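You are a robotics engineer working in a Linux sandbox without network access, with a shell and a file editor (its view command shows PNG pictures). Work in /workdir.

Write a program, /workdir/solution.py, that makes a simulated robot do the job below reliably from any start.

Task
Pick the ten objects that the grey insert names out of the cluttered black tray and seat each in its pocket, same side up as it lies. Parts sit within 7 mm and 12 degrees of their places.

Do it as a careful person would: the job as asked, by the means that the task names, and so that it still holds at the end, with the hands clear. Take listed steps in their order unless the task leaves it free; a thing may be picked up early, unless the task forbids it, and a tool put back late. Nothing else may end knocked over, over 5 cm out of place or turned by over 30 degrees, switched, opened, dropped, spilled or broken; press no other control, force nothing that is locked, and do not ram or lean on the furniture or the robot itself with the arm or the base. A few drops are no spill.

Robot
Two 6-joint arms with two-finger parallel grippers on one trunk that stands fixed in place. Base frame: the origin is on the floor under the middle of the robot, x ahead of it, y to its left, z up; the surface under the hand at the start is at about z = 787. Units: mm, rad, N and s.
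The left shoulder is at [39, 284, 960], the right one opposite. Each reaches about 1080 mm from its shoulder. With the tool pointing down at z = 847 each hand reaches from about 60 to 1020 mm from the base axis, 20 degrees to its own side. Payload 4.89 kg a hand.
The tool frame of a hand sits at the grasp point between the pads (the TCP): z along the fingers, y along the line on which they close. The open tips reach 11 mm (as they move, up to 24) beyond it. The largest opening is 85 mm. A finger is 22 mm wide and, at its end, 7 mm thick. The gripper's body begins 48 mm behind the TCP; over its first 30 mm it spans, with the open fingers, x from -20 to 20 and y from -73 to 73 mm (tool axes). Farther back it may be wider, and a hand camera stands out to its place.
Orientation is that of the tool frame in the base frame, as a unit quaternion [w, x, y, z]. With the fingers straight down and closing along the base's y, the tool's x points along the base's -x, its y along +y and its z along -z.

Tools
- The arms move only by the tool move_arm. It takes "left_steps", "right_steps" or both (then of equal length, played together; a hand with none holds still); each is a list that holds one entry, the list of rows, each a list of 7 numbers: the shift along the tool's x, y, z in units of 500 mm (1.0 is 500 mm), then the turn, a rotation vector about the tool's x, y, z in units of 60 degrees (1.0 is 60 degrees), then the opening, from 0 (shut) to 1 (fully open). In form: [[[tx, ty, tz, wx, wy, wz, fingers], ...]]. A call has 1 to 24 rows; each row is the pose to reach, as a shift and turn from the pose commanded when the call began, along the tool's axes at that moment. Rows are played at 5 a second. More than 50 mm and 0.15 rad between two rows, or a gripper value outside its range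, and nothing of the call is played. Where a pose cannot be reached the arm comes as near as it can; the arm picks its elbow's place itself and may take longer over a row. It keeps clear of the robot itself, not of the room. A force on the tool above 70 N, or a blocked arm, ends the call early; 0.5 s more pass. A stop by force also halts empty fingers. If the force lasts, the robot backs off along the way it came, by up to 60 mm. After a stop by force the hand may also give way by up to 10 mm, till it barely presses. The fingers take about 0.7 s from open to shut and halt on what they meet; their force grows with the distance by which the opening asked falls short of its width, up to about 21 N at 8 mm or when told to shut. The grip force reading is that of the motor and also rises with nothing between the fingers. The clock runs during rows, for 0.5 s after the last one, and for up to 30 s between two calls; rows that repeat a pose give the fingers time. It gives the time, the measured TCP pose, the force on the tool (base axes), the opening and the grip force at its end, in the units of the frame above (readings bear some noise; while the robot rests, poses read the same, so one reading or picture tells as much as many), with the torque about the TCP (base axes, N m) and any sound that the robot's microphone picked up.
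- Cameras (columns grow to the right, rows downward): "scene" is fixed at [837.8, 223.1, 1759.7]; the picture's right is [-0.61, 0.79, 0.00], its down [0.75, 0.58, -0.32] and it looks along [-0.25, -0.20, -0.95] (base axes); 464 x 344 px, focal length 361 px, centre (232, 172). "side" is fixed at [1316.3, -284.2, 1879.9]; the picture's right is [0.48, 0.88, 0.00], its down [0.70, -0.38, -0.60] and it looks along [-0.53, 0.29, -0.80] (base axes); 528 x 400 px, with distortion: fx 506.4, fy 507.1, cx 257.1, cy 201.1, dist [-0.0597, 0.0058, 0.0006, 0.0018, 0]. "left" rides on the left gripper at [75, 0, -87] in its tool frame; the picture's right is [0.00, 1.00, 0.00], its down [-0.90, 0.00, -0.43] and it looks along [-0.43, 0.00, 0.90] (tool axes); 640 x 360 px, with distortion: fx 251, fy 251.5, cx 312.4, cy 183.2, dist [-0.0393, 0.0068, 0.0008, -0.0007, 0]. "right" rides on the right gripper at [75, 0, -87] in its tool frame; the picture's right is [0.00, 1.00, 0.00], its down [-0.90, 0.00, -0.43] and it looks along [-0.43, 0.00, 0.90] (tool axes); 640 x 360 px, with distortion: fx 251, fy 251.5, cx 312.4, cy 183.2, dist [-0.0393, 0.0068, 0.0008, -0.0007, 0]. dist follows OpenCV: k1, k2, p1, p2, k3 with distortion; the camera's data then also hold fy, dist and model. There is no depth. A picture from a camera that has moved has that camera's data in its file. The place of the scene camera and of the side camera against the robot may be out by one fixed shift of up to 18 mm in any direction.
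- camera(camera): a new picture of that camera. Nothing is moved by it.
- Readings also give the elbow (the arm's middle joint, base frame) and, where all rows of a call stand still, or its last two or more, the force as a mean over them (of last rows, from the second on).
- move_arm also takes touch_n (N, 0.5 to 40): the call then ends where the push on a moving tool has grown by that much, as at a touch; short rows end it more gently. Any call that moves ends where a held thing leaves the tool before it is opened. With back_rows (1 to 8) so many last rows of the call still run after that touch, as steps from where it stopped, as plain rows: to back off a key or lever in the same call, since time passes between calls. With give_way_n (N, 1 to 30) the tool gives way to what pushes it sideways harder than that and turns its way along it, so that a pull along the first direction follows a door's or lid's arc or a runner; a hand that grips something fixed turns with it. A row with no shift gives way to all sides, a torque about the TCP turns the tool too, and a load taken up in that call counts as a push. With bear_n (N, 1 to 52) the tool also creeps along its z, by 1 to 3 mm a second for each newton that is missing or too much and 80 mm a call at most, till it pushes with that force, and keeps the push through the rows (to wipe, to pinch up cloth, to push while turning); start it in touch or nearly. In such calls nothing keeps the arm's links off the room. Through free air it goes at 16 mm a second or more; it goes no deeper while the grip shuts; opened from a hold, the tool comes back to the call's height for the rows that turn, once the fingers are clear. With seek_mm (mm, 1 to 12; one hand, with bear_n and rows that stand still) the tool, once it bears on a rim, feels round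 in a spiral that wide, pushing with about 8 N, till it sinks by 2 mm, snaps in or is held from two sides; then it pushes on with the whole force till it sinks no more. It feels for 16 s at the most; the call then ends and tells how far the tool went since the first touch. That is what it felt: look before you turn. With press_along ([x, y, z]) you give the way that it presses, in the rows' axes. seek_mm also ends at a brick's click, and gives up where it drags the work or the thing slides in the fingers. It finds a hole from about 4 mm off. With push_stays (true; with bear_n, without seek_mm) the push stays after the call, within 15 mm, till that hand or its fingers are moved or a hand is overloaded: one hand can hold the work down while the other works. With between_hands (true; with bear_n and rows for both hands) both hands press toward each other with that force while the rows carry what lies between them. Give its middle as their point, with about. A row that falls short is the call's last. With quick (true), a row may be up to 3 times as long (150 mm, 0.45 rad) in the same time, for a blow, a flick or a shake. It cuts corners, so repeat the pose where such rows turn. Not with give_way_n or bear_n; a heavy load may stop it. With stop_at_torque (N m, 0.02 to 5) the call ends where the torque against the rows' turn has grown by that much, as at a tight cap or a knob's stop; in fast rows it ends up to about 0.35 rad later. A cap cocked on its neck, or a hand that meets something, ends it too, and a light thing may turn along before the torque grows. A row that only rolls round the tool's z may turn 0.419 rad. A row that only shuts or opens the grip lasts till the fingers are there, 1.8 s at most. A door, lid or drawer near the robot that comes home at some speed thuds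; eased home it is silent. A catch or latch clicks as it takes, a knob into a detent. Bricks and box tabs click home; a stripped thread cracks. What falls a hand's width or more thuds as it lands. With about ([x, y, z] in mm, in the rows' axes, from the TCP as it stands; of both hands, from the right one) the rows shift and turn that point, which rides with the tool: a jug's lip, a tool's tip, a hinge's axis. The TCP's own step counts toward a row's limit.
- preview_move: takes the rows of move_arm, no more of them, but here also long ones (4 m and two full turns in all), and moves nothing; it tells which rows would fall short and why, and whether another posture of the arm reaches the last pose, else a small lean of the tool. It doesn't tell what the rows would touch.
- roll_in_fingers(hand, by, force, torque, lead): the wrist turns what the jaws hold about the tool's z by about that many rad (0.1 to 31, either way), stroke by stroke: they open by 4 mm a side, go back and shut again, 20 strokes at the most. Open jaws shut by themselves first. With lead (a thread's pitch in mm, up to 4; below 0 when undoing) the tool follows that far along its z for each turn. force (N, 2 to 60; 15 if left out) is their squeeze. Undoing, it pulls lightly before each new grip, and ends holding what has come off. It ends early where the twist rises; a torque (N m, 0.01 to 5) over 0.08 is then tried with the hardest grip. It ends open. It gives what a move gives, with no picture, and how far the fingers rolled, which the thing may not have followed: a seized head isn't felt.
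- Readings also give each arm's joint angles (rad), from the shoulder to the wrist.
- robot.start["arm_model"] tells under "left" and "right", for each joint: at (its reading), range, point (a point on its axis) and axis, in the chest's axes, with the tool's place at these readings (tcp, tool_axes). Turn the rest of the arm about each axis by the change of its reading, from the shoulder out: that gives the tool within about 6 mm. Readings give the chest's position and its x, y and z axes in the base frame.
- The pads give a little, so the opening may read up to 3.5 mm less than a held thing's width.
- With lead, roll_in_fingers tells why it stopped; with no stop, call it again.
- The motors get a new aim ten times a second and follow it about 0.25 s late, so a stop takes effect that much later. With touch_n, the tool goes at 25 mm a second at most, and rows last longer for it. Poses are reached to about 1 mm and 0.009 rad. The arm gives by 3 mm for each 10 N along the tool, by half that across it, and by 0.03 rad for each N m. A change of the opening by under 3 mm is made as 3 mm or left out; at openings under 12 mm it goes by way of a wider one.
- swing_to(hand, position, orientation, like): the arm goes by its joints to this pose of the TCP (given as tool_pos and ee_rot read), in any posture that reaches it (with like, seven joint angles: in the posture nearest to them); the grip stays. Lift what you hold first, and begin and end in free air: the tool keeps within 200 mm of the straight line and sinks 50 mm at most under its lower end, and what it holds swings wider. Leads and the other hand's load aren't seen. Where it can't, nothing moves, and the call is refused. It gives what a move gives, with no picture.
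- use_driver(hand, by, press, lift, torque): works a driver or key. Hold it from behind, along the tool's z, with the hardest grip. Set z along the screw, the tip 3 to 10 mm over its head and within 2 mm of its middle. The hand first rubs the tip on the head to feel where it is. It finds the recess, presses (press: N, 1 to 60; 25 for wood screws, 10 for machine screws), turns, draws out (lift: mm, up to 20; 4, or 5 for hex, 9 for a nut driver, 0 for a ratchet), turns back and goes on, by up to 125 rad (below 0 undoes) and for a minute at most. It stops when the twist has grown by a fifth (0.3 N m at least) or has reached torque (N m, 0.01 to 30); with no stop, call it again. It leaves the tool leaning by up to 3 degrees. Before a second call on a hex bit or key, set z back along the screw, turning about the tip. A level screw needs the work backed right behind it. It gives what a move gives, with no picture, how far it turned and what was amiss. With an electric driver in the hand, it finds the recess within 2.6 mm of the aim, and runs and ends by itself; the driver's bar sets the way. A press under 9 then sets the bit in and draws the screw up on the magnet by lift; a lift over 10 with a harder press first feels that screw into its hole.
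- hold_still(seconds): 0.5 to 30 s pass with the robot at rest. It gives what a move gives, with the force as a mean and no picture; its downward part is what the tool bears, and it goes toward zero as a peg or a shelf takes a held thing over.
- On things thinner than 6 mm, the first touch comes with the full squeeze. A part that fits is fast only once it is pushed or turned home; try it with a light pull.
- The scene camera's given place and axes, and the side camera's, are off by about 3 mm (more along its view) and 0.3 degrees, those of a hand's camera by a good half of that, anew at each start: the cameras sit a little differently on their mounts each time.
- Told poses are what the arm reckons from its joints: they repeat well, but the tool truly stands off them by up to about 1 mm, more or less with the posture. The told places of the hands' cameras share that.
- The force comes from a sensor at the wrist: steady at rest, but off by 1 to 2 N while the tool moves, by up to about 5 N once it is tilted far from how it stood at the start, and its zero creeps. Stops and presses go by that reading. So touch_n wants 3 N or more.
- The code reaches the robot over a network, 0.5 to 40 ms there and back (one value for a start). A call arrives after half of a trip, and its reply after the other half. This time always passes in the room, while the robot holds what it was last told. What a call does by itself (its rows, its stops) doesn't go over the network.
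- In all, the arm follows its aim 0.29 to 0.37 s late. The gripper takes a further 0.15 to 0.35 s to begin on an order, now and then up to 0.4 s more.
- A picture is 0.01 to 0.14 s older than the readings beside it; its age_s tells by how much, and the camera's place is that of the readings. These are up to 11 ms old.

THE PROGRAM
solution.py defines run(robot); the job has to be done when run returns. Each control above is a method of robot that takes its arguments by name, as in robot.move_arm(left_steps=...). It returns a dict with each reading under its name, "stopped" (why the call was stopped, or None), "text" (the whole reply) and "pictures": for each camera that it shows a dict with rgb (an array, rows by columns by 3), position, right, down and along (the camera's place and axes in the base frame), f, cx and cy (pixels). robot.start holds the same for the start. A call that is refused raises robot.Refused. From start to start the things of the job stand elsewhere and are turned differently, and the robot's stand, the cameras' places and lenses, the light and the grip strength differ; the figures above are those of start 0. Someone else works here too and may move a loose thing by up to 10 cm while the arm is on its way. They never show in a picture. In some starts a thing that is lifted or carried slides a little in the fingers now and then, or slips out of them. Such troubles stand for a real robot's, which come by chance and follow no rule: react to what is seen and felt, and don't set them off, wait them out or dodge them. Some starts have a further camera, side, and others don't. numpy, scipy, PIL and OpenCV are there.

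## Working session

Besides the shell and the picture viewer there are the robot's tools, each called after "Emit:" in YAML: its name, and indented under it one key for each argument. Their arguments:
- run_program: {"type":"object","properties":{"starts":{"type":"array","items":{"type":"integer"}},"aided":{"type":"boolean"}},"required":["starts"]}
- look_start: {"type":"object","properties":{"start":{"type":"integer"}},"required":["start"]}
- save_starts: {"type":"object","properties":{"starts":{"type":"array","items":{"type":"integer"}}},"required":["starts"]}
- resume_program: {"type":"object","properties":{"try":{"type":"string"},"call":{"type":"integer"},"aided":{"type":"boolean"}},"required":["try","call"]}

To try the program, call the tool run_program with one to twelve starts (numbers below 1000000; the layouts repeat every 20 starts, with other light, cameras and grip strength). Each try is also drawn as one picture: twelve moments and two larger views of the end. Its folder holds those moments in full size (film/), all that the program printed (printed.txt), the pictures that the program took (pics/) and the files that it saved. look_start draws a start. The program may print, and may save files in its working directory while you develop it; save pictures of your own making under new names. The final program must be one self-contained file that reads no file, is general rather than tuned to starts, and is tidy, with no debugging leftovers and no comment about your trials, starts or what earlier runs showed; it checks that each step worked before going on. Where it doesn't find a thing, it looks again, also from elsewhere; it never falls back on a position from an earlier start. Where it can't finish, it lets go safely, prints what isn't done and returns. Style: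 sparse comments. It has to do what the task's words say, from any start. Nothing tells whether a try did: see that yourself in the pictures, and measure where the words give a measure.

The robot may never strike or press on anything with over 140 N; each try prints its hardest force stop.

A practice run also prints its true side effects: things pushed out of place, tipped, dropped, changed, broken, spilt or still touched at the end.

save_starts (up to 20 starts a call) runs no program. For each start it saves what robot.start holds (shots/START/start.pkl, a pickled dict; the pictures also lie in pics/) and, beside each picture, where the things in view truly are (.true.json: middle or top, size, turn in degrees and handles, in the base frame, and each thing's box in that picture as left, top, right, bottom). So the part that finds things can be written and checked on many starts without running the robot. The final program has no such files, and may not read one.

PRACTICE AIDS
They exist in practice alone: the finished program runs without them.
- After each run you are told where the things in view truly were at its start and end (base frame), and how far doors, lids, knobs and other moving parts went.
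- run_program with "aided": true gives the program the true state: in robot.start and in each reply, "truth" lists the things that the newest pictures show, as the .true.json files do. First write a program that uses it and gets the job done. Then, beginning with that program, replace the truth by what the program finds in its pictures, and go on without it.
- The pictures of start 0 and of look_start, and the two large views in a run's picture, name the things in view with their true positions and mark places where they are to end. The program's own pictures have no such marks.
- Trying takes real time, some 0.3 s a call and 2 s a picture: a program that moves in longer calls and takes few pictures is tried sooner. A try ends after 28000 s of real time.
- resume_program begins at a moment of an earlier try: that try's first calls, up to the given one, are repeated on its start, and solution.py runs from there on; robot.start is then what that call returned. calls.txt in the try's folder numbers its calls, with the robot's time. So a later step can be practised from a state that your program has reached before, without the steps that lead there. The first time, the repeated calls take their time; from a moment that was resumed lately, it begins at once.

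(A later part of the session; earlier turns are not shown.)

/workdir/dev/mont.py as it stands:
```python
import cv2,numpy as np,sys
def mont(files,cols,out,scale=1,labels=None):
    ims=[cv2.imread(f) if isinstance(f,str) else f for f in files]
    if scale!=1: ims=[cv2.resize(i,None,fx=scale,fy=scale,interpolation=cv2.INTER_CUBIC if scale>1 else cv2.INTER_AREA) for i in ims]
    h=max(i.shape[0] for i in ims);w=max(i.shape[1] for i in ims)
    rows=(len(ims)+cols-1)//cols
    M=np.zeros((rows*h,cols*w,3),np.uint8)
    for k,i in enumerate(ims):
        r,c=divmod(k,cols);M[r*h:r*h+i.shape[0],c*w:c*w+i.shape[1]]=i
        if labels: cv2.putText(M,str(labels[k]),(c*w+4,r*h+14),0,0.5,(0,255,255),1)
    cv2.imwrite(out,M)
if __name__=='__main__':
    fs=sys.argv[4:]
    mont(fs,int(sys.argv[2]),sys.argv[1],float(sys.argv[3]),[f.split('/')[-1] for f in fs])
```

```bash
cd /workdir && sed -n 280,560p src/f_job.py
```

```text
        scene.parts = {name: change @ frame if scene.on_insert(frame) else frame for name, frame in scene.parts.items()}
        scene.insert = fit.frame
        return change

    def table_spot(self):
        return np.array([np.clip(self.front() - 110, 340, 480), 0, TABLE_Z])

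    def bare_spot(self, radius=85):
        """A place on the table where nothing lies, or None."""
        near = self.table_spot()
        view = self.look(near, 330)
        _, saturation, value = view.hsv
        disc = np.insert(np.vstack([polygon(r, 60) for r in np.arange(0, radius, 6)]), 2, 0, axis=1)
        for offset in sorted(plane_grid(np.arange(-40, 41, 20), np.arange(-200, 201, 25), 0).reshape(-1, 3),
                             key=np.linalg.norm):
            pixels = view.project(near + offset + disc)
            shades = sample(value, pixels)
            if (sample(saturation, pixels).max() < 0.25 and 0.45 * np.median(shades) < shades.min()
                    and shades.max() < 1.8 * np.median(shades)):
                return near + offset
        return None

    def review(self):
        """Look the insert over and see where each part on it lies."""
        scene = self.scene
        views = [self.look(apply(scene.insert, (x, y, 0)), 290) for x, y in ((-90, 90), (90, 50), (90, -60), (-90, -40))]
        self.refit_insert(views)
        for name in ORDER:
            if scene.is_seated(name) and self.check(name, views, scene.parts[name]) and not scene.is_seated(name):
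                self.examine(name, middle(name, scene.parts[name]), [scene.parts[name]])


# ---------------------------------------------------------------- the job

class Job:
    MOST_MOVES = 700

    def __init__(self, robot):
        self.link = Link(robot)
        self.arms = [Arm(self.link, "left"), Arm(self.link, "right")]
        self.eyes = Observer(self.link, self.arms)
        self.scene = self.eyes.scene
        self.failed_holds = {name: [] for name in ORDER}

    def plan(self, name):
        """A plan that takes the part to its pocket, or first to the table if that is much easier."""
        scene, frame = self.scene, self.scene.parts[name]
        skin = apply(scene.place(name), SHAPES[name].skin)
        if scene.from_parts(np.vstack([skin + height * Z for height in (0, 15, 30)]), name) < 0:
            raise Stuck("another part lies over its pocket")
        planner = planner_for(name, frame)(scene, name, self.arms, self.failed_holds[name])
        plan = planner.direct(frame)
        limit = plan.cost if plan else 30
        if limit > 3.5 and planner.by_way_of(self.eyes.table_spot(), frame, limit):
            spot = self.eyes.bare_spot()
            plan = (spot is not None and planner.by_way_of(spot, frame, limit)) or plan
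        if plan is None:
            raise Stuck("there is no room to take it")
        return plan

    def approach(self, name, plan):
        """Bring the hand over the part, and make sure that it is still there."""
        arm, frame = self.eyes.use(plan.arm), self.scene.parts[name]
        over = arm.raised(shifted(frame @ plan.hold, 70 * Z), arm.TRAVEL_Z)
        arm.travel(over, plan.opening)
        fit = self.eyes.fit(name, [arm.picture()], frame, STANDING)
        if fit.support > GLIMPSED and max(misfit(name, fit.frame, frame)) < 5:
            self.scene.parts[name] = fit.frame
            return
        self.eyes.lose_sight_of(name, middle(name, frame))
        if self.eyes.examine(name, self.eyes.last_seen[name], [frame, fit.frame]):
            distance, degrees = misfit(name, self.scene.parts[name], frame)
            if max(distance, degrees) < 2.5:
                self.scene.parts[name] = frame
                self.eyes.use(arm).travel(over, plan.opening)
                return
            if distance > 12 and self.scene.in_tray(frame[:3, 3]):
                self.eyes.survey()
        raise Setback("it is not where it seemed to be")

    def grasp(self, name, plan):
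        """Close the fingers on the part. Returns its pose in the tool frame."""
        arm, frame = plan.arm, self.scene.parts[name]
        tool = frame @ plan.hold
        self.eyes.lose_sight_of(name, middle(name, frame))
        arm.feel(arm.raised(tool, arm.tool[2, 3] - 10), tool, force=5)
        if arm.tool[2, 3] - tool[2, 3] < 0.5 * plan.grip.depth + 1:
            arm.set_opening(0)
            if abs(arm.width - plan.grip.width) < 2.5 + 0.1 * plan.grip.width:
                held = inverse(arm.tool) @ frame
                held[1, 3] = inverse(plan.hold)[1, 3]
                return pose(held[:3, 3], plan.hold[:3, :3].T)
            arm.set_opening(plan.opening)
        self.failed_holds[name].append(plan.hold)
        raise Setback("the fingers did not get round it")

    def hover(self, name, arm, held, goal):
        """Carry the part over its goal. Returns the view from there, and the goal as that shows it."""
        scene = self.scene
        arm.move(*Planner(scene, name).carry(arm, held, goal @ inverse(held)), pause=2)
        if not arm.is_holding:
            raise Setback("it slipped out of the fingers")
        view = arm.picture()
        if not scene.on_insert(goal):
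            return view, goal
        if self.eyes.fit_insert([view], [(SHAPES[name], arm.tool @ held)]).support < SEEN:
            arm.move(shifted(arm.tool, 60 * Z), pause=2)
            view = arm.picture()
        with suppress(Setback):
            goal = self.eyes.refit_insert([view], [(SHAPES[name], arm.tool @ held)]) @ goal
        return view, goal

    def lower(self, name, arm, held, goal):
        """Lower the held part until it rests at the goal, feeling round for a pocket's opening."""
        pivot = pose(middle(name, held))
        tools = (goal @ inverse(held) @ pivot @ pose(rotation=turn(Y, lean)) @ inverse(pivot)
                 for lean in (0, 4, -4, 8, -8))
        tool = next((tool for tool in tools if arm.strain(shifted(tool, 20 * Z)) < np.inf), None)
        short = Planner(self.scene, name).release(goal, inverse(held), arm.width)[0]
        if tool is None or short > 15:
            raise Setback("it has turned too far in the fingers")
        rim = self.scene.ground(middle(name, goal)) - lowest(name, goal)
        lined_up = shifted(tool, max(arm.tool[2, 3] - tool[2, 3] - 15, rim + 10) * Z)
        across = unit(tool[:3, 1] * (1, 1, 0))
        for x, y in ((0, 0), (2.2, 0), (-2.2, 0), (0, 2.2), (0, -2.2), (4.4, 0), (-4.4, 0)):
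            nudge = x * np.cross(across, Z) + y * across
            arm.feel(shifted(lined_up, nudge), shifted(tool, nudge + (short - 1.5) * Z))
            left = arm.tool[2, 3] - tool[2, 3]
            if left < max(rim - 8, short + 1.5, 5):
                return True
            lined_up = shifted(tool, (max(left, rim) + 4) * Z)
            arm.move(arm.raised(arm.tool, lined_up[2, 3]))
            if not arm.is_holding:
                break
        return False

    def deliver(self, name, plan, held):
        arm, goal = plan.arm, plan.goal
        for _ in range(3):
            aimed, (view, goal) = goal, self.hover(name, arm, held, goal)
            held = self.eyes.in_hand(name, arm, view, held)
            if misfit(name, goal, aimed)[0] < 8 and self.lower(name, arm, held, goal):
                return goal
        raise Setback("it does not go in")

    def put_back(self, name, arm, held, tool):
        """Return whatever the hand still holds to where it was taken."""
        arm.set_opening(0)
        if arm.is_holding:
            with suppress(Setback):
                arm.move(*Planner(self.scene, name).carry(arm, held, tool))
            with suppress(Setback):
                arm.feel(shifted(arm.tool, (tool[2, 3] - arm.tool[2, 3] - 4) * Z))
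            arm.let_go()
        self.eyes.lose_sight_of(name, arm.tool[:3, 3])

    def transfer(self, name):
        plan = self.plan(name)
        self.approach(name, plan)
        arm, frame = plan.arm, self.scene.parts[name]
        held = self.grasp(name, plan)
        freed = shifted(arm.tool, plan.sidestep + 2 * Z)
        try:
            if plan.sidestep.any():
                arm.move(shifted(arm.tool, 2 * Z), freed, step=6)
            arm.move(shifted(freed, self.scene.lift(name, frame)), step=18)
            goal = self.deliver(name, plan, held)
        except Setback:
            self.put_back(name, arm, held, freed)
            raise
        arm.let_go()
        self.failed_holds[name].clear()
        self.eyes.check(name, [arm.picture()], goal)

    def pinch(self, plan):
        arm, frame = plan.arm, self.scene.parts[PACK]
        tool = frame @ plan.hold
        self.eyes.lose_sight_of(PACK, frame[:3, 3])
        self.failed_holds[PACK].append(plan.hold)
        arm.feel(tool @ PackPlanner.BACK, tool, force=5)
        if np.linalg.norm(arm.tool[:3, 3] - tool[:3, 3]) > 0.36 * plan.grip.depth:
            arm.move(arm.tool @ PackPlanner.BACK, step=10)
            raise Setback("the fingers did not get round the card")
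        arm.set_opening(0)

    def deliver_pack(self, plan, held):
        arm, landing = plan.arm, PackPlanner.landing(plan.grip, PackPlanner.DIP)
        dipped = self.hover(PACK, arm, held, plan.goal @ landing)[1]
        tool = dipped @ inverse(held)
        arm.feel(arm.raised(tool, arm.tool[2, 3] - 10), shifted(tool, 2 * Z), force=3)
        if arm.tool[2, 3] - tool[2, 3] > 25:
            raise Setback("something is in its way")
        return dipped @ inverse(landing) @ PackPlanner.landing(plan.grip) @ pose(1.5 * plan.grip.axis)

    def transfer_pack(self):
        plan = self.plan(PACK)
        self.approach(PACK, plan)
        self.pinch(plan)
        arm, roll = plan.arm, 0 if plan.hold[2, 1] > 0 else 180
        held, drawn = inverse(PackPlanner.swung(plan.grip, roll)), shifted(arm.tool, 10 * Z + plan.sidestep)
        try:
            arm.move(drawn, step=6)
            arm.move(shifted(drawn, self.scene.lift(PACK, drawn @ held)), step=18)
            if not arm.is_holding or arm.width > 4:
                raise Setback("the card is not in the fingers")
            self.failed_holds[PACK].clear()
            landed = self.deliver_pack(plan, held)
        except Setback:
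            self.put_back(PACK, arm, held, drawn)
            raise
        self.eyes.lose_sight_of(PACK, landed[:3, 3])
        arm.set_opening(plan.opening)
        arm.feel(landed @ PackPlanner.round_edge(plan.grip, roll))
        arm.move(arm.tool @ PackPlanner.BACK, step=10)
        self.eyes.check(PACK, [self.eyes.look(middle(PACK, landed), 230, arms=[arm])], landed)

    def nudge_pack(self, arm, start, end):
        self.eyes.use(arm).travel(arm.raised(start, arm.TRAVEL_Z), 0)
        if arm.feel(start):
            arm.move(end, step=2, pause=1, touch_n=3.5)
            arm.move(shifted(arm.tool, 4 * unit(start[:3, 3] - end[:3, 3])), step=2)
        place = self.scene.place(PACK)
        views = [self.eyes.look(middle(PACK, place), 230, arms=[arm])]
        self.eyes.refit_insert(views)
        self.eyes.check(PACK, views, self.scene.place(PACK))

    def seat(self, name):
        scene = self.scene
        for _ in range(9):
            try:
                if name in scene.parts and name in self.eyes.maybe_over:
                    self.eyes.check_side(name)
                if scene.is_seated(name) or self.link.moves > self.MOST_MOVES:
                    return
                if name not in scene.parts:
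                    self.eyes.locate(name)
                elif planner_for(name, scene.parts[name]) is not PackPlanner:
                    self.transfer(name)
                else:
                    nudge = PackPlanner(scene, PACK, self.arms).nudge(scene.parts[PACK])
                    self.nudge_pack(*nudge) if nudge else self.transfer_pack()
            except Setback as setback:
                print(f"{name}: {setback}")
                if isinstance(setback, Stuck):
                    return

    def work(self):
        self.eyes.find_furniture()
        self.eyes.survey()
        for _ in range(3):
            for name in ORDER:
                self.seat(name)
            self.eyes.review()
            if all(self.scene.is_seated(name) for name in ORDER):
                return
            for name in ORDER:
                if name in self.scene.parts and not self.scene.is_seated(name):
                    self.eyes.lose_sight_of(name, middle(name, self.scene.parts[name]))


def run(robot):
    job = Job(robot)
    try:
        job.work()
    except Setback as setback:
        print(f"Stopped: {setback}")
    for arm in job.arms:
        with suppress(Setback):
            arm.park()
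    missing = [name for name in ORDER if not job.scene.is_seated(name)]
    print("Not seated: " + ", ".join(missing) if missing else "All ten parts are seated.")
```

```bash
cd /workdir && cat src/d_arm.py; cat dev/x8.py; cat dev/hooks.py
```

```text
# ---------------------------------------------------------------- the arms

class Setback(Exception):
    """A step did not work."""


class Stuck(Setback):
    """Trying again is of no use until something else has changed."""


class Link:
    """The line to the robot, with its latest readings."""

    def __init__(self, robot):
        self.robot, self.readings, self.moves = robot, robot.start, 0

    def move(self, **arguments):
        self.moves += 1
        try:
            self.readings = self.robot.move_arm(**arguments)
        except self.robot.Refused as refusal:
            raise Setback(f"a move was refused: {refusal}") from refusal
        return self.readings["stopped"]

    def picture(self, camera):
        return self.robot.camera(camera=camera)["pictures"][camera]


class Arm:
    TRAVEL_Z, HIGH_Z = 935.0, 1080.0

    def __init__(self, link, side):
        self.link, self.side = link, side
        self.sign = 1 if side == "left" else -1
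        self.shoulder = np.array([60, 420 * self.sign, 960.0])
        self.rest = pose((400, 540 * self.sign, 1120), DOWN)
        self.mount = CAMERA_MOUNT
        self.opening = WIDEST

    @property
    def tool(self):
        w, x, y, z = self.link.readings[self.side + "_ee_rot"]
        return pose(self.link.readings[self.side + "_tool_pos"], Rotation.from_quat([x, y, z, w]).as_matrix())

    @property
    def width(self):
        return float(self.link.readings[self.side + "_gripper_width"])

    @property
    def is_holding(self):
        """Whether the fingers, told to shut, have halted on something."""
        return self.width > 0.4

    @property
    def parked(self):
        return np.linalg.norm(self.tool[:3, 3] - self.rest[:3, 3]) < 30

    def wrist(self, tools):
        """The wrist's place from the shoulder, and the bearing of the arm's plane."""
        wrist = tools[..., :3, 3] - 242 * tools[..., :3, 2] - self.shoulder
        aside = np.arcsin(134 / np.maximum(np.hypot(wrist[..., 0], wrist[..., 1]), 134))
        return wrist, np.arctan2(wrist[..., 1], wrist[..., 0]) + self.sign * aside

    def strain(self, tools):
        """How awkward each tool pose is for this arm; infinite where it is out of reach."""
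        wrist, bearing = self.wrist(tools)
        outward = np.stack([np.cos(bearing), np.sin(bearing), 0 * bearing], -1)
        link = unit(np.cross(tools[..., :3, 2], np.cross(Z, outward)))
        forearm_end = wrist - 100 * link
        radial, height = (forearm_end * outward).sum(-1), forearm_end[..., 2]
        stretch = np.hypot(radial, height)
        roll = np.arccos(np.clip(-(link * tools[..., :3, 0]).sum(-1), -1, 1))
        from_trunk = np.hypot(wrist[..., 0] + 20, np.maximum(np.abs(wrist[..., 1] + self.shoulder[1]) - 284, 0))
        possible = (stretch < 803) & (radial > 200) & (height > -40) & (roll < 2.7) & (from_trunk > 240)
        return np.where(possible, 0.8 * ramp(stretch, 770, 803) + 0.12 * roll ** 2, np.inf)

    def lean_and_heading(self, tool):
        lean = swing(-Z, tool[:3, 2])
        level = lean.T @ tool[:3, :3] @ DOWN
        bearing = self.wrist(tool)[1]
        return rotvec(lean), bearing + (np.arctan2(level[1, 0], level[0, 0]) - bearing + np.pi) % (2 * np.pi) - np.pi

    def between(self, start, end, step, least=1):
        """Poses from start to end that never wind the wrist past its stop."""
        (lean, heading), (end_lean, end_heading) = self.lean_and_heading(start), self.lean_and_heading(end)
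        shift, tilt, twist = end[:3, 3] - start[:3, 3], end_lean - lean, end_heading - heading
        count = np.ceil(max(np.linalg.norm(shift) / step, (np.linalg.norm(tilt) + abs(twist)) / 0.12, least))
        return [pose(start[:3, 3] + share * shift,
                     spin(lean + share * tilt) @ spin((heading + share * twist) * Z) @ DOWN)
                for share in np.arange(1, count + 1) / count]

    def play(self, poses, **options):
        origin = inverse(self.tool)
        rows = [np.r_[step[:3, 3] / 500, rotvec(step) / np.radians(60), self.opening / WIDEST].tolist()
                for step in (origin @ target for target in poses)]
        return self.link.move(**{self.side + "_steps": [rows]}, **options)

    def move(self, *waypoints, step=45, pause=0, **options):
        """Go through the waypoints. Returns False if a touch ended the move."""
        poses = [self.tool]
        for waypoint in waypoints:
            poses += self.between(poses[-1], waypoint, step)
        poses = poses[1:] + poses[-1:] * pause
        for first in range(0, len(poses), 24):
            stopped = self.play(poses[first:first + 24], **options)
            if stopped and "touch_n" in options:
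                return False
            if stopped:
                raise Setback(stopped)
        if np.linalg.norm(self.tool[:3, 3] - poses[-1][:3, 3]) > (8 if "touch_n" in options else 35):
            raise Setback(f"the {self.side} hand did not get there")
        return True

    def feel(self, *waypoints, force=4.0):
        return self.move(*waypoints, step=5, touch_n=force)

    def set_opening(self, opening):
        self.opening = float(np.clip(opening, 0, WIDEST))
        self.play([self.tool] * 3)

    def raised(self, tool, z):
        return shifted(tool, max(z - tool[2, 3], 0) * Z)

    def let_go(self):
        self.set_opening(self.width + 10)
        clear = self.tool @ pose(-65 * Z)
        self.move(clear, self.raised(shifted(clear, 15 * Z), self.TRAVEL_Z), step=22, pause=2)

    def travel(self, target, opening=None):
        """Go over everything on the table to a pose in free air, and come to rest."""
        if self.tool[2, 3] < self.TRAVEL_Z - 15:
            self.move(self.raised(self.tool, self.TRAVEL_Z), step=25)
        self.opening = self.opening if opening is None else min(opening, WIDEST)
        above = self.raised(target, self.HIGH_Z)
        if self.parked and target[2, 3] < self.HIGH_Z:
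            self.move(shifted(above, 70 * unit(self.shoulder - above[:3, 3])), target, pause=2)
        else:
            self.move(target, pause=2)

    def park(self):
        if not self.parked:
            clear = self.raised(self.tool, self.TRAVEL_Z)
            inward = unit((self.shoulder - clear[:3, 3]) * (1, 1, 0))
            self.move(clear, self.raised(shifted(clear, 40 * inward), self.HIGH_Z), self.rest)

    def picture(self):
        picture = self.link.picture(self.side)
        tool = pose(self.tool[:3, 3], View.told_pose(picture)[:3, :3] @ CAMERA_MOUNT[:3, :3].T)
        view = View(picture, tool @ self.mount)
        view.block([apply(tool, solid) for solid in finger_solids(round(min(self.width, WIDEST)))], 4)
        return view

    def tool_in(self, view):
        return view.camera @ inverse(self.mount)

    def calibrate(self):
        """Find how the camera sits on the hand from the outline of the open fingers."""
        view = self.picture()
        view.blocked[:] = 0
        fit = align(FINGERS, [view], self.tool_in(view) @ FINGER_PLANE, view.camera, (3, 3, 3, 0.15, 0.15, 0.15), 14)
        if fit.support > 0.55:
            self.mount = FINGER_PLANE @ inverse(fit.frame) @ view.camera
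        return fit.support > 0.55

    def viewpoint(self, target, distance, slant=0.0):
        """The cost and tool pose of a look at a point, slanted sideways by so many degrees."""
        ray = turn(Y, -13) @ Z
        across = np.cross(target - self.shoulder, Z)
        options = []
        for tilt in (-8, 0, 10, 20, 30, 40):
            rotation = turn(across, tilt) @ turn(X, slant) @ DOWN
            tool = pose(target - rotation @ (distance * ray + CAMERA_MOUNT[:3, 3]), rotation)
            tool = self.raised(tool, self.TRAVEL_Z + abs(slant))
            options.append((float(self.strain(tool)) + 0.04 * tilt, tool))
        return min(options, key=lambda option: option[0])
ORDER=("step block","stamp","figure","tape")
@_wrap(Job,'work')
def _(old,self):
    self.eyes.find_furniture(); self.eyes.survey()
    for n in ORDER:
        self.seat(n)
        if n in('stamp','tape') and self.scene.is_seated(n):
            self.scene.parts[n]=turned_over(n,self.scene.parts[n]); self.seat(n); print('FLIPPED',n,_t(n))
            self.eyes.maybe_over.add(n); self.seat(n); print('BACK',n,_t(n))
    self.eyes.review()


# ======== development hooks
import pickle as _pk, time as _time, traceback as _tb, sys as _sys
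np.set_printoptions(suppress=True, linewidth=200, precision=1)
_N={'spool':'spool','cross':'cross block','hex':'hex prism','tape':'round tape measure','statuette':'printed statuette','step block':'printed step block','figure':'toy figure','connector':'pipe connector','stamp':'self-inking stamp','hook pack':'wall hook pack'}
class _Stop(BaseException): pass
class _D: calls=0; t0=_time.time(); truth={}; job=None; c0=None
def _d(A,B): return np.r_[A[:3,3]-B[:3,3],np.degrees(rotvec(A@inverse(B)))]
def _p(A): return np.r_[A[:3,3],np.degrees(rotvec(A))] if A is not None else None
def _t(n):
    t=_D.truth.get(_N[n]); return '' if not t else f" TRUE {t['centre']} yaw {t['yaw']} tilt {t['tilt']} z {t['foot_top_z']}"
def _state():
    j=_D.job
    return dict(insert=j.scene.insert,tray=j.scene.tray,parts=dict(j.scene.parts),last_seen=dict(j.eyes.last_seen),mounts=[a.mount for a in j.arms],openings=[a.opening for a in j.arms])
def _wrap(cls,name):
    def deco(f):
        old=getattr(cls,name); setattr(cls,name,lambda self,*a,**k:f(old,self,*a,**k))
    return deco
@_wrap(Link,'move')
def _(old,self,**k):
    if _D.c0 is None: _D.c0=self.readings['clock']
    if _D.calls>_MAXCALLS or self.readings['clock']-_D.c0>_MAXCLOCK: raise _Stop()
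    r=old(self,**k); _D.calls+=1; R=self.readings; h='left' if 'left_steps' in k else 'right'
    f=_sys._getframe(); names=[]
    while f: names.append(f.f_code.co_name); f=f.f_back
    names=[n for n in names if n not in('_','<lambda>','play','move')][:2]
    extra=[l[:150] for l in R['text'].split('\n') if not l.startswith(('left_','right_','chest','clock','stopped in row')) and l.strip() and 'joints allow' not in l]
    print(f"   #{_D.calls} {R['clock']:.0f}s {h[0]} {'<'.join(names)} n{len(k[h+'_steps'][0])} {R[h+'_tool_pos']} w{R[h+'_gripper_width']} g{R[h+'_grip_force']} F{R[h+'_wrist_force']}",(r or '').replace('the force on the tool changed by as much as was asked','TOUCH')[:110],*extra)
    return r
def _picture(self,camera):
    r=self.robot.camera(camera=camera); _D.calls+=1
    _D.truth={t['name']:t for t in r.get('truth',[])}
    _D.last=r
    return r['pictures'][camera]
Link.picture=_picture
@_wrap(Arm,'picture')
def _(old,self):
    v=old(self); v.n=_D.calls; r=dict(_D.last); r['last']={k:x for k,x in self.link.readings.items() if k!='pictures'}; r['mount']=self.mount; r['state']=_state()
    _pk.dump(r,open(f'snap_{_D.calls:03d}.pkl','wb')); return v
@_wrap(Arm,'calibrate')
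def _(old,self):
    r=old(self); print('CAL',self.side,r,_d(self.mount,CAMERA_MOUNT)); return r
_LOG=[]
_fit_shape,_align=fit_shape,align
def fit_shape(shape,views,guess,*a,**k):
    f=_fit_shape(shape,views,guess,*a,**k); who=_sys._getframe(1).f_code.co_name; who=_sys._getframe(2).f_code.co_name if who=='fit' else who; n=[n for n in SHAPES if SHAPES[n] is shape][0]
    if who not in('search','settle','<listcomp>','apart_from_clutter'):
        print(f"FIT {who} {n} v{[getattr(v,'n',0) for v in views]} s{f.support:.2f} at {middle(n,f.frame)} {_p(f.frame)[3:]} d{_d(f.frame,guess)}{_t(n)}"); _LOG.append((who,n,[getattr(v,'n',0) for v in views],guess,f.frame,f.support))
    return f
def align(model,views,guess,*a,**k):
    f=_align(model,views,guess,*a,**k)
    if isinstance(model,Outline): print('OUT',{id(INSERT):'insert',id(TRAY):'tray',id(FINGERS):'fingers'}.get(id(model)),f's{f.support:.2f}',_p(f.frame))
    return f
@_wrap(Observer,'search')
def _(old,self,n,views,*a,**k):
    t=_time.process_time(); f=old(self,n,views,*a,**k)
    print(f"SEARCH {n} v{[getattr(v,'n',0) for v in views]} s{f.support:.2f} {_p(f.frame)} {_time.process_time()-t:.1f}s{_t(n)}")
    if f.frame is not None: _LOG.append(('search',n,[getattr(v,'n',0) for v in views],f.frame,f.frame,f.support))
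    return f
_likeness=likeness
def likeness(v,F,m):
    r=_likeness(v,F,m); print(f"FIT mark {'die' if m is DIE else 'button'} v{v.n} up {F[2,2]:.0f} {r:.2f}"); return r
@_wrap(Job,'plan')
def _(old,self,n):
    p=old(self,n); l,h=p.arm.lean_and_heading(self.scene.parts[n]@p.hold)
    print(f"PLAN {n} cost {p.cost:.1f} {p.arm.side} grip{p.grip.centre} tilt {np.degrees(np.linalg.norm(l)):.0f} yaw {np.degrees(h):.0f} op {p.opening} side {p.sidestep} goal {_p(p.goal)}"); return p
@_wrap(Job,'seat')
def _(old,self,n):
    if not self.scene.is_seated(n) or n in self.eyes.maybe_over:
        print(f'=== {n} call {_D.calls} real {_time.time()-_D.t0:.0f}s'); _pk.dump(_state(),open(f'state_{_D.calls:03d}.pkl','wb'))
        old(self,n); print('===',n,'SEATED' if self.scene.is_seated(n) else 'NOT SEATED')
@_wrap(Job,'__init__')
def _(old,self,robot):
    old(self,robot); _D.job=self
    if _RESUME:
        s=_pk.loads(bytes.fromhex(_RESUME)); sc=self.scene; sc.insert,sc.tray,sc.parts=s['insert'],s['tray'],s['parts']; self.eyes.last_seen=s['last_seen']
        for a,m,o in zip(self.arms,s['mounts'],s['openings']): a.mount,a.opening=m,o
        self.eyes.find_furniture=lambda:None; self.eyes.survey=lambda:delattr(self.eyes,'survey')
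        if 'left_tool_pos' not in robot.start: self.link.readings=robot.hold_still(seconds=0.5)
_run=run
def run(robot):
    try: (_CUSTOM if '_CUSTOM' in globals() else _run)(robot)
    except _Stop: print('BUDGET')
    except Exception: _tb.print_exc(file=_sys.stdout)
    _pk.dump(_LOG,open('fits.pkl','wb')); print(f'real {_time.time()-_D.t0:.0f}s calls {_D.calls}')
```

```bash
cd /workdir && cat dev/lib.py; cat dev/p7.py; cat dev/s1.py; cat build.py; ls runs | tail -30
```

```text
import pickle,glob,time,sys,os
for _f in sorted(glob.glob('/workdir/src/[a-f]_*.py')): exec(compile(open(_f).read(),_f,'exec'))
from mont import mont
from truth import truth
np.set_printoptions(suppress=True,linewidth=200,precision=2)
N={'spool':'spool','cross':'cross block','hex':'hex prism','tape':'round tape measure','statuette':'printed statuette','step block':'printed step block','figure':'toy figure','connector':'pipe connector','stamp':'self-inking stamp','hook pack':'wall hook pack'}
def tpose(n,t):
    F=pose([*t['centre'][:2],t['foot_top_z'][0]],turn(Z,t['yaw']+(90 if n!='stamp' else -90)))
    if n=='stamp': F=F@pose([1.5,0,1])
    if n=='hook pack': F=F@pose(-CARD*[1,1,0])
    return F
def handview(pic,pos,width,mount=CAMERA_MOUNT):
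    tool=pose(pos,View.told_pose(pic)[:3,:3]@CAMERA_MOUNT[:3,:3].T)
    v=View(pic,tool@mount); v.tool=tool
    v.block([apply(tool,s) for s in finger_solids(round(width))],4); return v
def snaps(run,pat,mounts={}):
    out=[]
    for f in sorted(glob.glob(f'/workdir/runs/{run}/snap_{pat}.pkl')):
        r=pickle.load(open(f,'rb'));(h,p),=r['pictures'].items()
        if 'last' in r: pos,w=r['last'][h+'_tool_pos'],r['last'][h+'_gripper_width']
        else: pos,w=(View.told_pose(p)@inverse(CAMERA_MOUNT))[:3,3],85
        v=handview(p,pos,w,mounts.get(h,CAMERA_MOUNT));v.h=h;v.name=f.split('snap_')[1][:-4];v.r=r;out.append(v)
    return out
def overlay(v,items,k=2,crop=None,gam=.8):
    im=cv2.resize((255*(v.rgb[:,:,::-1]/255)**gam).astype(np.uint8),None,fx=k,fy=k,interpolation=cv2.INTER_CUBIC)
    cs=cv2.findContours(cv2.resize(v.blocked,None,fx=k,fy=k,interpolation=0),1,1)[0]; cv2.polylines(im,cs,True,(90,90,0))
    for m,F in items:
        e,o,r=m.contour(v,F)
        for u,rr in zip(v.project(apply(F,e.point)),r):
            if abs(u).max()<2000: cv2.circle(im,tuple((((u+.5)*k-.5)*16).astype(int).tolist()),12,(255,255,0) if rr else (255,0,255),-1,cv2.LINE_AA,4)
    if crop:
        m,F=items[0]; c=np.clip(v.project(apply(F,m.middle)).astype(int),crop,np.array(v.size[::-1])-crop)
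        im=im[(c[1]-crop)*k:(c[1]+crop)*k,(c[0]-crop)*k:(c[0]+crop)*k]
    return im
def diff(A,B): return np.r_[A[:3,3]-B[:3,3],np.degrees(rotvec(A@inverse(B)))].round(1)
def rsnaps(run,names=None):
    out=[]
    for f in sorted(glob.glob(f'/workdir/runs/{run}/snap_*.pkl')):
        n=int(f.split('snap_')[1][:-4])
        if names is not None and n not in names: continue
        r=pickle.load(open(f,'rb'));(h,p),=r['pictures'].items()
        v=handview(p,r['last'][h+'_tool_pos'],min(r['last'][h+'_gripper_width'],85),r['mount']);v.h=h;v.n=n;v.r=r;v.T={t['name']:t for t in r.get('truth',[])};out.append(v)
    return out
def grid(ims,cols,f='a'):
    ims=list(ims); h=max(i.shape[0] for i in ims); w=max(i.shape[1] for i in ims)
    ims=[cv2.copyMakeBorder(i,0,h-i.shape[0],0,w-i.shape[1],0) for i in ims]
    while len(ims)%cols: ims.append(ims[0]*0)
    cv2.imwrite(f'/workdir/view/{f}.png',np.vstack([np.hstack(ims[i:i+cols]) for i in range(0,len(ims),cols)]))
class _R: start={}
def mkjob(st):
    j=Job(_R); sc=j.scene; sc.insert,sc.tray,sc.parts=st['insert'],st['tray'],dict(st['parts']); return j
import json
from PIL import Image
def loadpic(run,name):
    f=glob.glob(f'/workdir/runs/{run}/pics/{name:03d}_*.png')[0]
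    p=json.load(open(f[:-4]+'.json')); p['rgb']=np.array(Image.open(f).convert('RGB')); p['h']=f.split('_')[-1][:-4]; return p
def picview(run,name,width=85,mount=CAMERA_MOUNT):
    p=loadpic(run,name); mount=mount[p['h']] if isinstance(mount,dict) else mount
    v=handview(p,(View.told_pose(p)@inverse(CAMERA_MOUNT))[:3,3],width,mount); v.n=name; v.h=p['h']; return v
def picmount(run,name):
    v=picview(run,name); v.blocked[:]=0
    fit=align(FINGERS,[v],v.tool@FINGER_PLANE,v.camera,(3,3,3,.15,.15,.15),14); print('cal',v.h,round(fit.support,2))
    return FINGER_PLANE@inverse(fit.frame)@v.camera
from p1 import *
for s in map(int,sys.argv[1:]):
    for n,where in (('stamp','pocket'),('tape','pocket'),('tape','tray'),('tape','insert'),('tape','table')):
      for late in ((0,1) if where=='pocket' else (0,)):
        job=mk(s); sc=job.scene
        for m in ORDER[:(10 if late else ORDER.index(n))]: 
            if m!=n: sc.parts[m]=sc.place(m)
        F={'pocket':sc.place(n),'tray':shifted(sc.parts[n],(-60,30,0)),'insert':sc.insert@pose((-35,20,0)),'table':pose((450,50,787))}[where]
        sc.parts[n]=turned_over(n,F); print('--',s,n,where,late); show(job,n)
from lib import *
def first(run):
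    V=[v for v in rsnaps(run,range(7,24)) if v.tool[2,3]>1000 and not v.r['state']['parts']][-4:]
    st=pickle.load(open(sorted(glob.glob(f'../runs/{run}/state_*.pkl'))[0],'rb')); return V,st
if __name__=='__main__':
  for d in sum((sorted(glob.glob('../runs/'+p)) for p in sys.argv[1:]),[]):
    run=os.path.basename(d); V,st=first(run); job=mkjob(st); sc=job.scene; sc.parts={}; sc.tray=find_tray(V).frame; T={}
    for v in V: T.update(v.T)
    out=[]; t=time.time()
    for n in PLAINEST_FIRST:
        f=job.eyes.search(n,V,sc.tray[:3,3],260,(),True)
        if f.support>GLIMPSED: sc.parts[n]=f.frame
        e=max(misfit(n,f.frame,tpose(n,T[N[n]]))) if f.frame is not None else 99
        out.append(f"{n[:4]} {f.support:.2f}"+(f' !{e:.0f}' if e>4 else ''))
    print(run[-3:],*out,f'{time.time()-t:.0f}s',flush=True)
import sys,glob,argparse
p=argparse.ArgumentParser(); p.add_argument('--final',action='store_true'); p.add_argument('--resume'); p.add_argument('--extra'); p.add_argument('--calls',default=330); p.add_argument('--clock',default=800)
a=p.parse_args()
s=''.join(open(f).read() for f in sorted(glob.glob('/workdir/src/*.py')))
if not a.final:
    s+=f"\n_MAXCALLS={a.calls}\n_MAXCLOCK={a.clock}\n_RESUME={open(a.resume,'rb').read().hex() if a.resume else ''!r}\n"
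    s+="import builtins as _b\n_LF=[]\ndef print(*a,**k):\n    if not _LF: _LF.append(open('log.txt','w'))\n    _b.print(*a,file=_LF[0],flush=True)\n    if a and not str(a[0]).startswith(('   #','FIT','OUT','SEARCH','PLAN','CAL','===')): _b.print(*a)\n"
    s+=open('/workdir/dev/hooks.py').read()
    if a.extra: s+=open(a.extra).read()
compile(s,'solution.py','exec'); open('/workdir/solution.py','w').write(s); print(len(s.split('\n')),'lines')
020_start110
021_start100
021_start101
021_start102
021_start103
021_start104
021_start110
022_start1000
022_start1001
022_start1002
022_start1003
022_start1004
022_start1005
022_start1006
022_start1007
022_start1008
022_start1009
022_start1010
022_start1011
023_start1000
023_start1002
023_start1004
023_start1009
023_start1012
023_start1013
024_start1002
024_start1003
024_start1005
024_start1007
024_start1012
```

```bash
cd /workdir && cat src/a_geom.py
```

```text
"""Kitting: take the ten named parts out of the tray and seat each in its pocket of the insert.

Lengths are in mm. A pose is a 4 x 4 matrix in the base frame unless it is said otherwise.
"""
from collections import namedtuple
from contextlib import suppress
from functools import cached_property, lru_cache
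from itertools import product

import cv2
import numpy as np
from scipy import ndimage
from scipy.spatial import ConvexHull
from scipy.spatial.transform import Rotation

X, Y, Z = np.eye(3)
DOWN = np.diag([-1.0, 1.0, -1.0])


# ---------------------------------------------------------------- geometry

def unit(v):
    v = np.asarray(v, float)
    return v / (np.linalg.norm(v, axis=-1, keepdims=True) + 1e-12)


def spin(vector):
    return Rotation.from_rotvec(vector).as_matrix()


def turn(axis, degrees):
    return spin(unit(axis) * np.radians(degrees))


def rotvec(rotation):
    return Rotation.from_matrix(rotation[:3, :3]).as_rotvec()


def angle(a, b):
    return np.degrees(np.arccos(np.clip(unit(a) @ unit(b), -1, 1)))


def swing(a, b):
    """The least rotation that takes direction a to b."""
    axis = np.cross(a, b)
    if np.linalg.norm(axis) < 1e-6:
        axis = np.cross(a, X if abs(a[0]) < 0.9 else Y)
    return turn(axis, angle(a, b))


def pose(position=(0, 0, 0), rotation=np.eye(3)):
    matrix = np.eye(4)
    matrix[:3, :3], matrix[:3, 3] = rotation, position
    return matrix


def inverse(frame):
    return pose(-frame[:3, 3] @ frame[:3, :3], frame[:3, :3].T)


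def apply(frame, points):
    return np.asarray(points) @ frame[:3, :3].T + frame[:3, 3]


def shifted(frame, by):
    return pose(frame[:3, 3] + by, frame[:3, :3])


def ramp(value, low, high):
    return np.clip((value - low) / (high - low), 0, 1)


def plane_grid(xs, ys, z):
    return np.stack(np.broadcast_arrays(xs[:, None], ys[None, :], float(z)), -1)


def thinned(points, spacing):
    return points[np.unique(points // spacing, axis=0, return_index=True)[1]]


def sample(image, pixels, mode=cv2.INTER_LINEAR, outside=0):
    pixels = np.clip(pixels, -50, 5000).astype(np.float32)
    if pixels.ndim == 2:
        return sample(image, pixels[None], mode, outside)[0]
    return cv2.remap(image, pixels, None, mode, borderValue=outside)


def fill_hull(image, pixels, value=1):
    corners = np.round(np.clip(pixels, -2000, 2000) * 16).astype(np.int32)
    cv2.fillConvexPoly(image, cv2.convexHull(corners), value, shift=4)


def rectangle(length, width):
    return np.array([(-1, -1), (1, -1), (1, 1), (-1, 1)]) * (length / 2, width / 2)


def polygon(radius, sides, phase=0.0):
    at = np.radians(phase + np.arange(sides) * 360 / sides)
    return radius * np.c_[np.cos(at), np.sin(at)]


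def rounded(length, width, radius):
    arc = polygon(radius, 24, 7.5) / np.cos(np.radians(7.5))
    return arc + np.sign(arc) * (length / 2 - radius, width / 2 - radius)


def plus(span, arm):
    quarter = np.array([(span, -arm), (span, arm), (arm, arm)]) / 2
    return np.vstack([quarter @ turn(Z, 90 * k)[:2, :2].T for k in range(4)])


def symmetric(half):
    return np.vstack([half, np.array(half)[::-1] * (1, -1)])


# Convex solids, each given by its corner points.

def prism(outline, low, high, axis=2):
    return np.vstack([np.insert(np.array(outline, float), axis, end, axis=1) for end in (low, high)])


def box(x0, x1, y0, y1, z0, z1):
    return prism([(x0, y0), (x1, y0), (x1, y1), (x0, y1)], z0, z1)


def lathe(*profile, sides=24):
    return np.vstack([np.insert(polygon(radius, sides), 2, z, axis=1) for radius, z in profile])


def ball(centre, radii):
    latitudes = np.radians(np.linspace(-80, 80, 9))
    return lathe(*zip(np.cos(latitudes), np.sin(latitudes)), sides=16) * radii + centre


def rod(start, end, radius, end_radius):
    along = np.subtract(end, start)
    points = lathe((radius, 0), (end_radius, np.linalg.norm(along)), sides=16)
    return points @ swing(Z, unit(along)).T + start


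def pebble(centre, size, radius, roll=0.0):
    """A box with rounded edges, rolled about x."""
    signs = box(-1, 1, -1, 1, -1, 1)[:, None]
    bulge = unit(box(0, 1, 0, 1, 0, 1)[1:])
    points = signs * (np.divide(size, 2) - radius + radius * bulge)
    return points.reshape(-1, 3) @ turn(X, roll).T + centre


def both_sides(*solids):
    return [solid * (1, side, 1) for solid in solids for side in (1, -1)]


# Points along edges: direction, the normals of the two faces, the length stood for, the colour.
Edges = namedtuple("Edges", "point along face_a face_b length colour")


def edge_samples(segments, spacing):
    rows = []
    for start, end, face_a, face_b, colour in segments:
        length = np.linalg.norm(end - start)
        count = max(1, round(length / spacing))
        for share in (np.arange(count) + 0.5) / count:
            point = start + share * (end - start)
            rows.append((point, unit(end - start), face_a, face_b, length / count, colour))
    return Edges(*map(np.array, zip(*rows)))


def subset(table, keep):
    return type(table)(*(column[keep] for column in table))


class Outline:
    """Flat loops with the material to the left of their direction, and walls of some depth below."""

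    def __init__(self, loops, colour, spacing, depth=0.0):
        loops = [np.insert(np.array(loop, float), 2, 0, axis=1) for loop in loops]
        self.depth = depth
        self.edges = edge_samples([(a, b, Z, unit(np.cross(b - a, Z)), colour) for loop in loops
                                   for a, b in zip(loop, np.roll(loop, -1, 0))], spacing)

    def contour(self, view, frame):
        edges = self.edges
        sight = apply(inverse(frame), view.eye) - edges.point
        wall_pixels = view.focal[0] * self.depth * (sight * edges.face_b).sum(1) / (sight * sight).sum(1)
        edges = subset(edges, (wall_pixels <= 0) | (wall_pixels > 4))
        return edges, edges.face_b, np.ones(len(edges.point), bool)


class Shape:
    """A union of coloured convex solids."""
    CELL, MARGIN = 2.0, 24.0

    def __init__(self, **solids):
        self.solids = [(colour, points) for colour, group in solids.items() for points in group]
        self.colours = list(solids)
        self.paints = [colour for colour in solids if colour != "clear"]
        self.corners = np.vstack([points for _, points in self.solids])
        self.low, self.high = self.corners.min(0), self.corners.max(0)
        self.middle = (self.low + self.high) / 2
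        self.radius = np.linalg.norm(self.corners - self.middle, axis=1).max()
        self.grain = max(self.radius / 9, 4)

    @cached_property
    def planes(self):
        return [np.unique(ConvexHull(points).equations.round(4), axis=0) for _, points in self.solids]

    def depths(self, points):
        points = points.astype(np.float32)
        return np.array([(points @ planes[:, :3].T.astype(np.float32) + planes[:, 3].astype(np.float32)).max(1)
                         for planes in self.planes])

    @cached_property
    def edges(self):
        tables = []
        for index, (colour, points) in enumerate(self.solids):
            hull = ConvexHull(points)
            normals = hull.equations[:, :3]
            segments = [(*points[np.delete(hull.simplices[a], k)], normals[a], normals[b], colour)
                        for (a, k), b in np.ndenumerate(hull.neighbors)
                        if a < b and normals[a] @ normals[b] < 0.99999]
            table = edge_samples(segments, 2.5)
            buried = (np.delete(self.depths(table.point), index, 0) < 0.3).any(0)
            tables.append(subset(table, ~buried))
        return Edges(*map(np.concatenate, zip(*tables)))

    @cached_property
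    def field(self):
        xs, ys, zs = (np.arange(low - self.MARGIN, high + self.MARGIN, self.CELL)
                      for low, high in zip(self.low, self.high))
        layers = [self.depths(plane_grid(xs, ys, z).reshape(-1, 3)).min(0) for z in zs]
        return np.stack(layers, -1).reshape(len(xs), len(ys), len(zs))

    def distance(self, points):
        cells = (points - self.low + self.MARGIN) / self.CELL
        return ndimage.map_coordinates(self.field, cells.T, order=1, cval=self.MARGIN)

    @cached_property
    def inner(self):
        return np.argwhere(self.field < 0) * self.CELL + self.low - self.MARGIN

    @cached_property
    def skin(self):
        """Points on the surface, a few mm apart."""
        near = np.argwhere((self.field > -1.7) & (self.field < 0.5)) * self.CELL + self.low - self.MARGIN
        return thinned(np.vstack([self.edges.point, near]), 5)

    @cached_property
    def coat(self):
        """Points on the coloured surfaces, close enough to fill a coarse silhouette, and the paint of each."""
        near = np.argwhere(np.abs(self.field + 0.2) < 1.2) * self.CELL + self.low - self.MARGIN
        near = thinned(near, 0.8 * self.grain)
        depths = np.array([self.depths(near)[[own == paint for own, _ in self.solids]].min(0) for paint in self.paints])
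        return near[depths.min(0) < 1], depths.argmin(0)[depths.min(0) < 1]

    @cached_property
    def rests(self):
        """The directions, in its own axes, that can point up while it lies still; the steadiest first."""
        planes = ConvexHull(self.corners - self.inner.mean(0)).equations
        ups, heights = -planes[:, :3], -planes[:, 3]
        feet = -ups * heights[:, None]
        stable = (feet @ planes[:, :3].T + planes[:, 3]).max(1) < 0.05
        return ups[stable][np.argsort(heights[stable])]

    def hides(self, points, eye):
        """Whether the shape stands between each of its points and the eye."""
        rays = unit(eye - points)
        hidden = np.zeros(len(points), bool)
        for planes in self.planes:
            slope = rays @ planes[:, :3].T + 1e-9
            reach = -(points @ planes[:, :3].T + planes[:, 3] + 0.2) / slope
            enter = np.where(slope < 0, reach, 0).max(1)
            leave = np.where(slope > 0, reach, np.inf).min(1)
            hidden |= leave > np.maximum(enter, 0)
        return hidden

    def draw(self, project, size, colour=None):
        mask = np.zeros(size, np.uint8)
        for own, points in self.solids:
            if own == colour or (colour is None and own != "clear"):
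                fill_hull(mask, project(points))
        return mask

    def contour(self, view, frame):
        """The edges that show in the view, the way out from each, and which of them are outline."""
        edges, eye = self.edges, apply(inverse(frame), view.eye)
        seen_a, seen_b = (((eye - edges.point) * face).sum(1) > 0 for face in (edges.face_a, edges.face_b))
        sharp = (edges.face_a * edges.face_b).sum(1) < 0.6
        chosen = np.flatnonzero(((seen_a != seen_b) | (seen_a & sharp)) & (edges.colour != "clear"))
        edges, rim, sharp = subset(edges, chosen), (seen_a != seen_b)[chosen], sharp[chosen]
        a_is_lower = (edges.face_a - edges.face_b) @ frame[2, :3] < 0
        side = np.where(a_is_lower[:, None], edges.face_a - edges.face_b, edges.face_b - edges.face_a)
        side[rim] = (edges.face_a + edges.face_b)[rim]
        out = unit(np.cross(edges.along, eye - edges.point))
        out *= np.sign((out * side).sum(1))[:, None]

        def project(points):
            return view.project(apply(frame, points))

        pixels = project(edges.point)
        beside = pixels + 1.8 * unit(project(edges.point + out) - pixels)
        for colour in self.colours:
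            covered = sample(self.draw(project, view.size, colour), beside, cv2.INTER_NEAREST) > 0
            rim &= ~(covered & (edges.colour == colour))
        keep = rim | sharp
        keep[keep] = ~self.hides(edges.point[keep], eye)
        return subset(edges, keep), out[keep], rim[keep]
```

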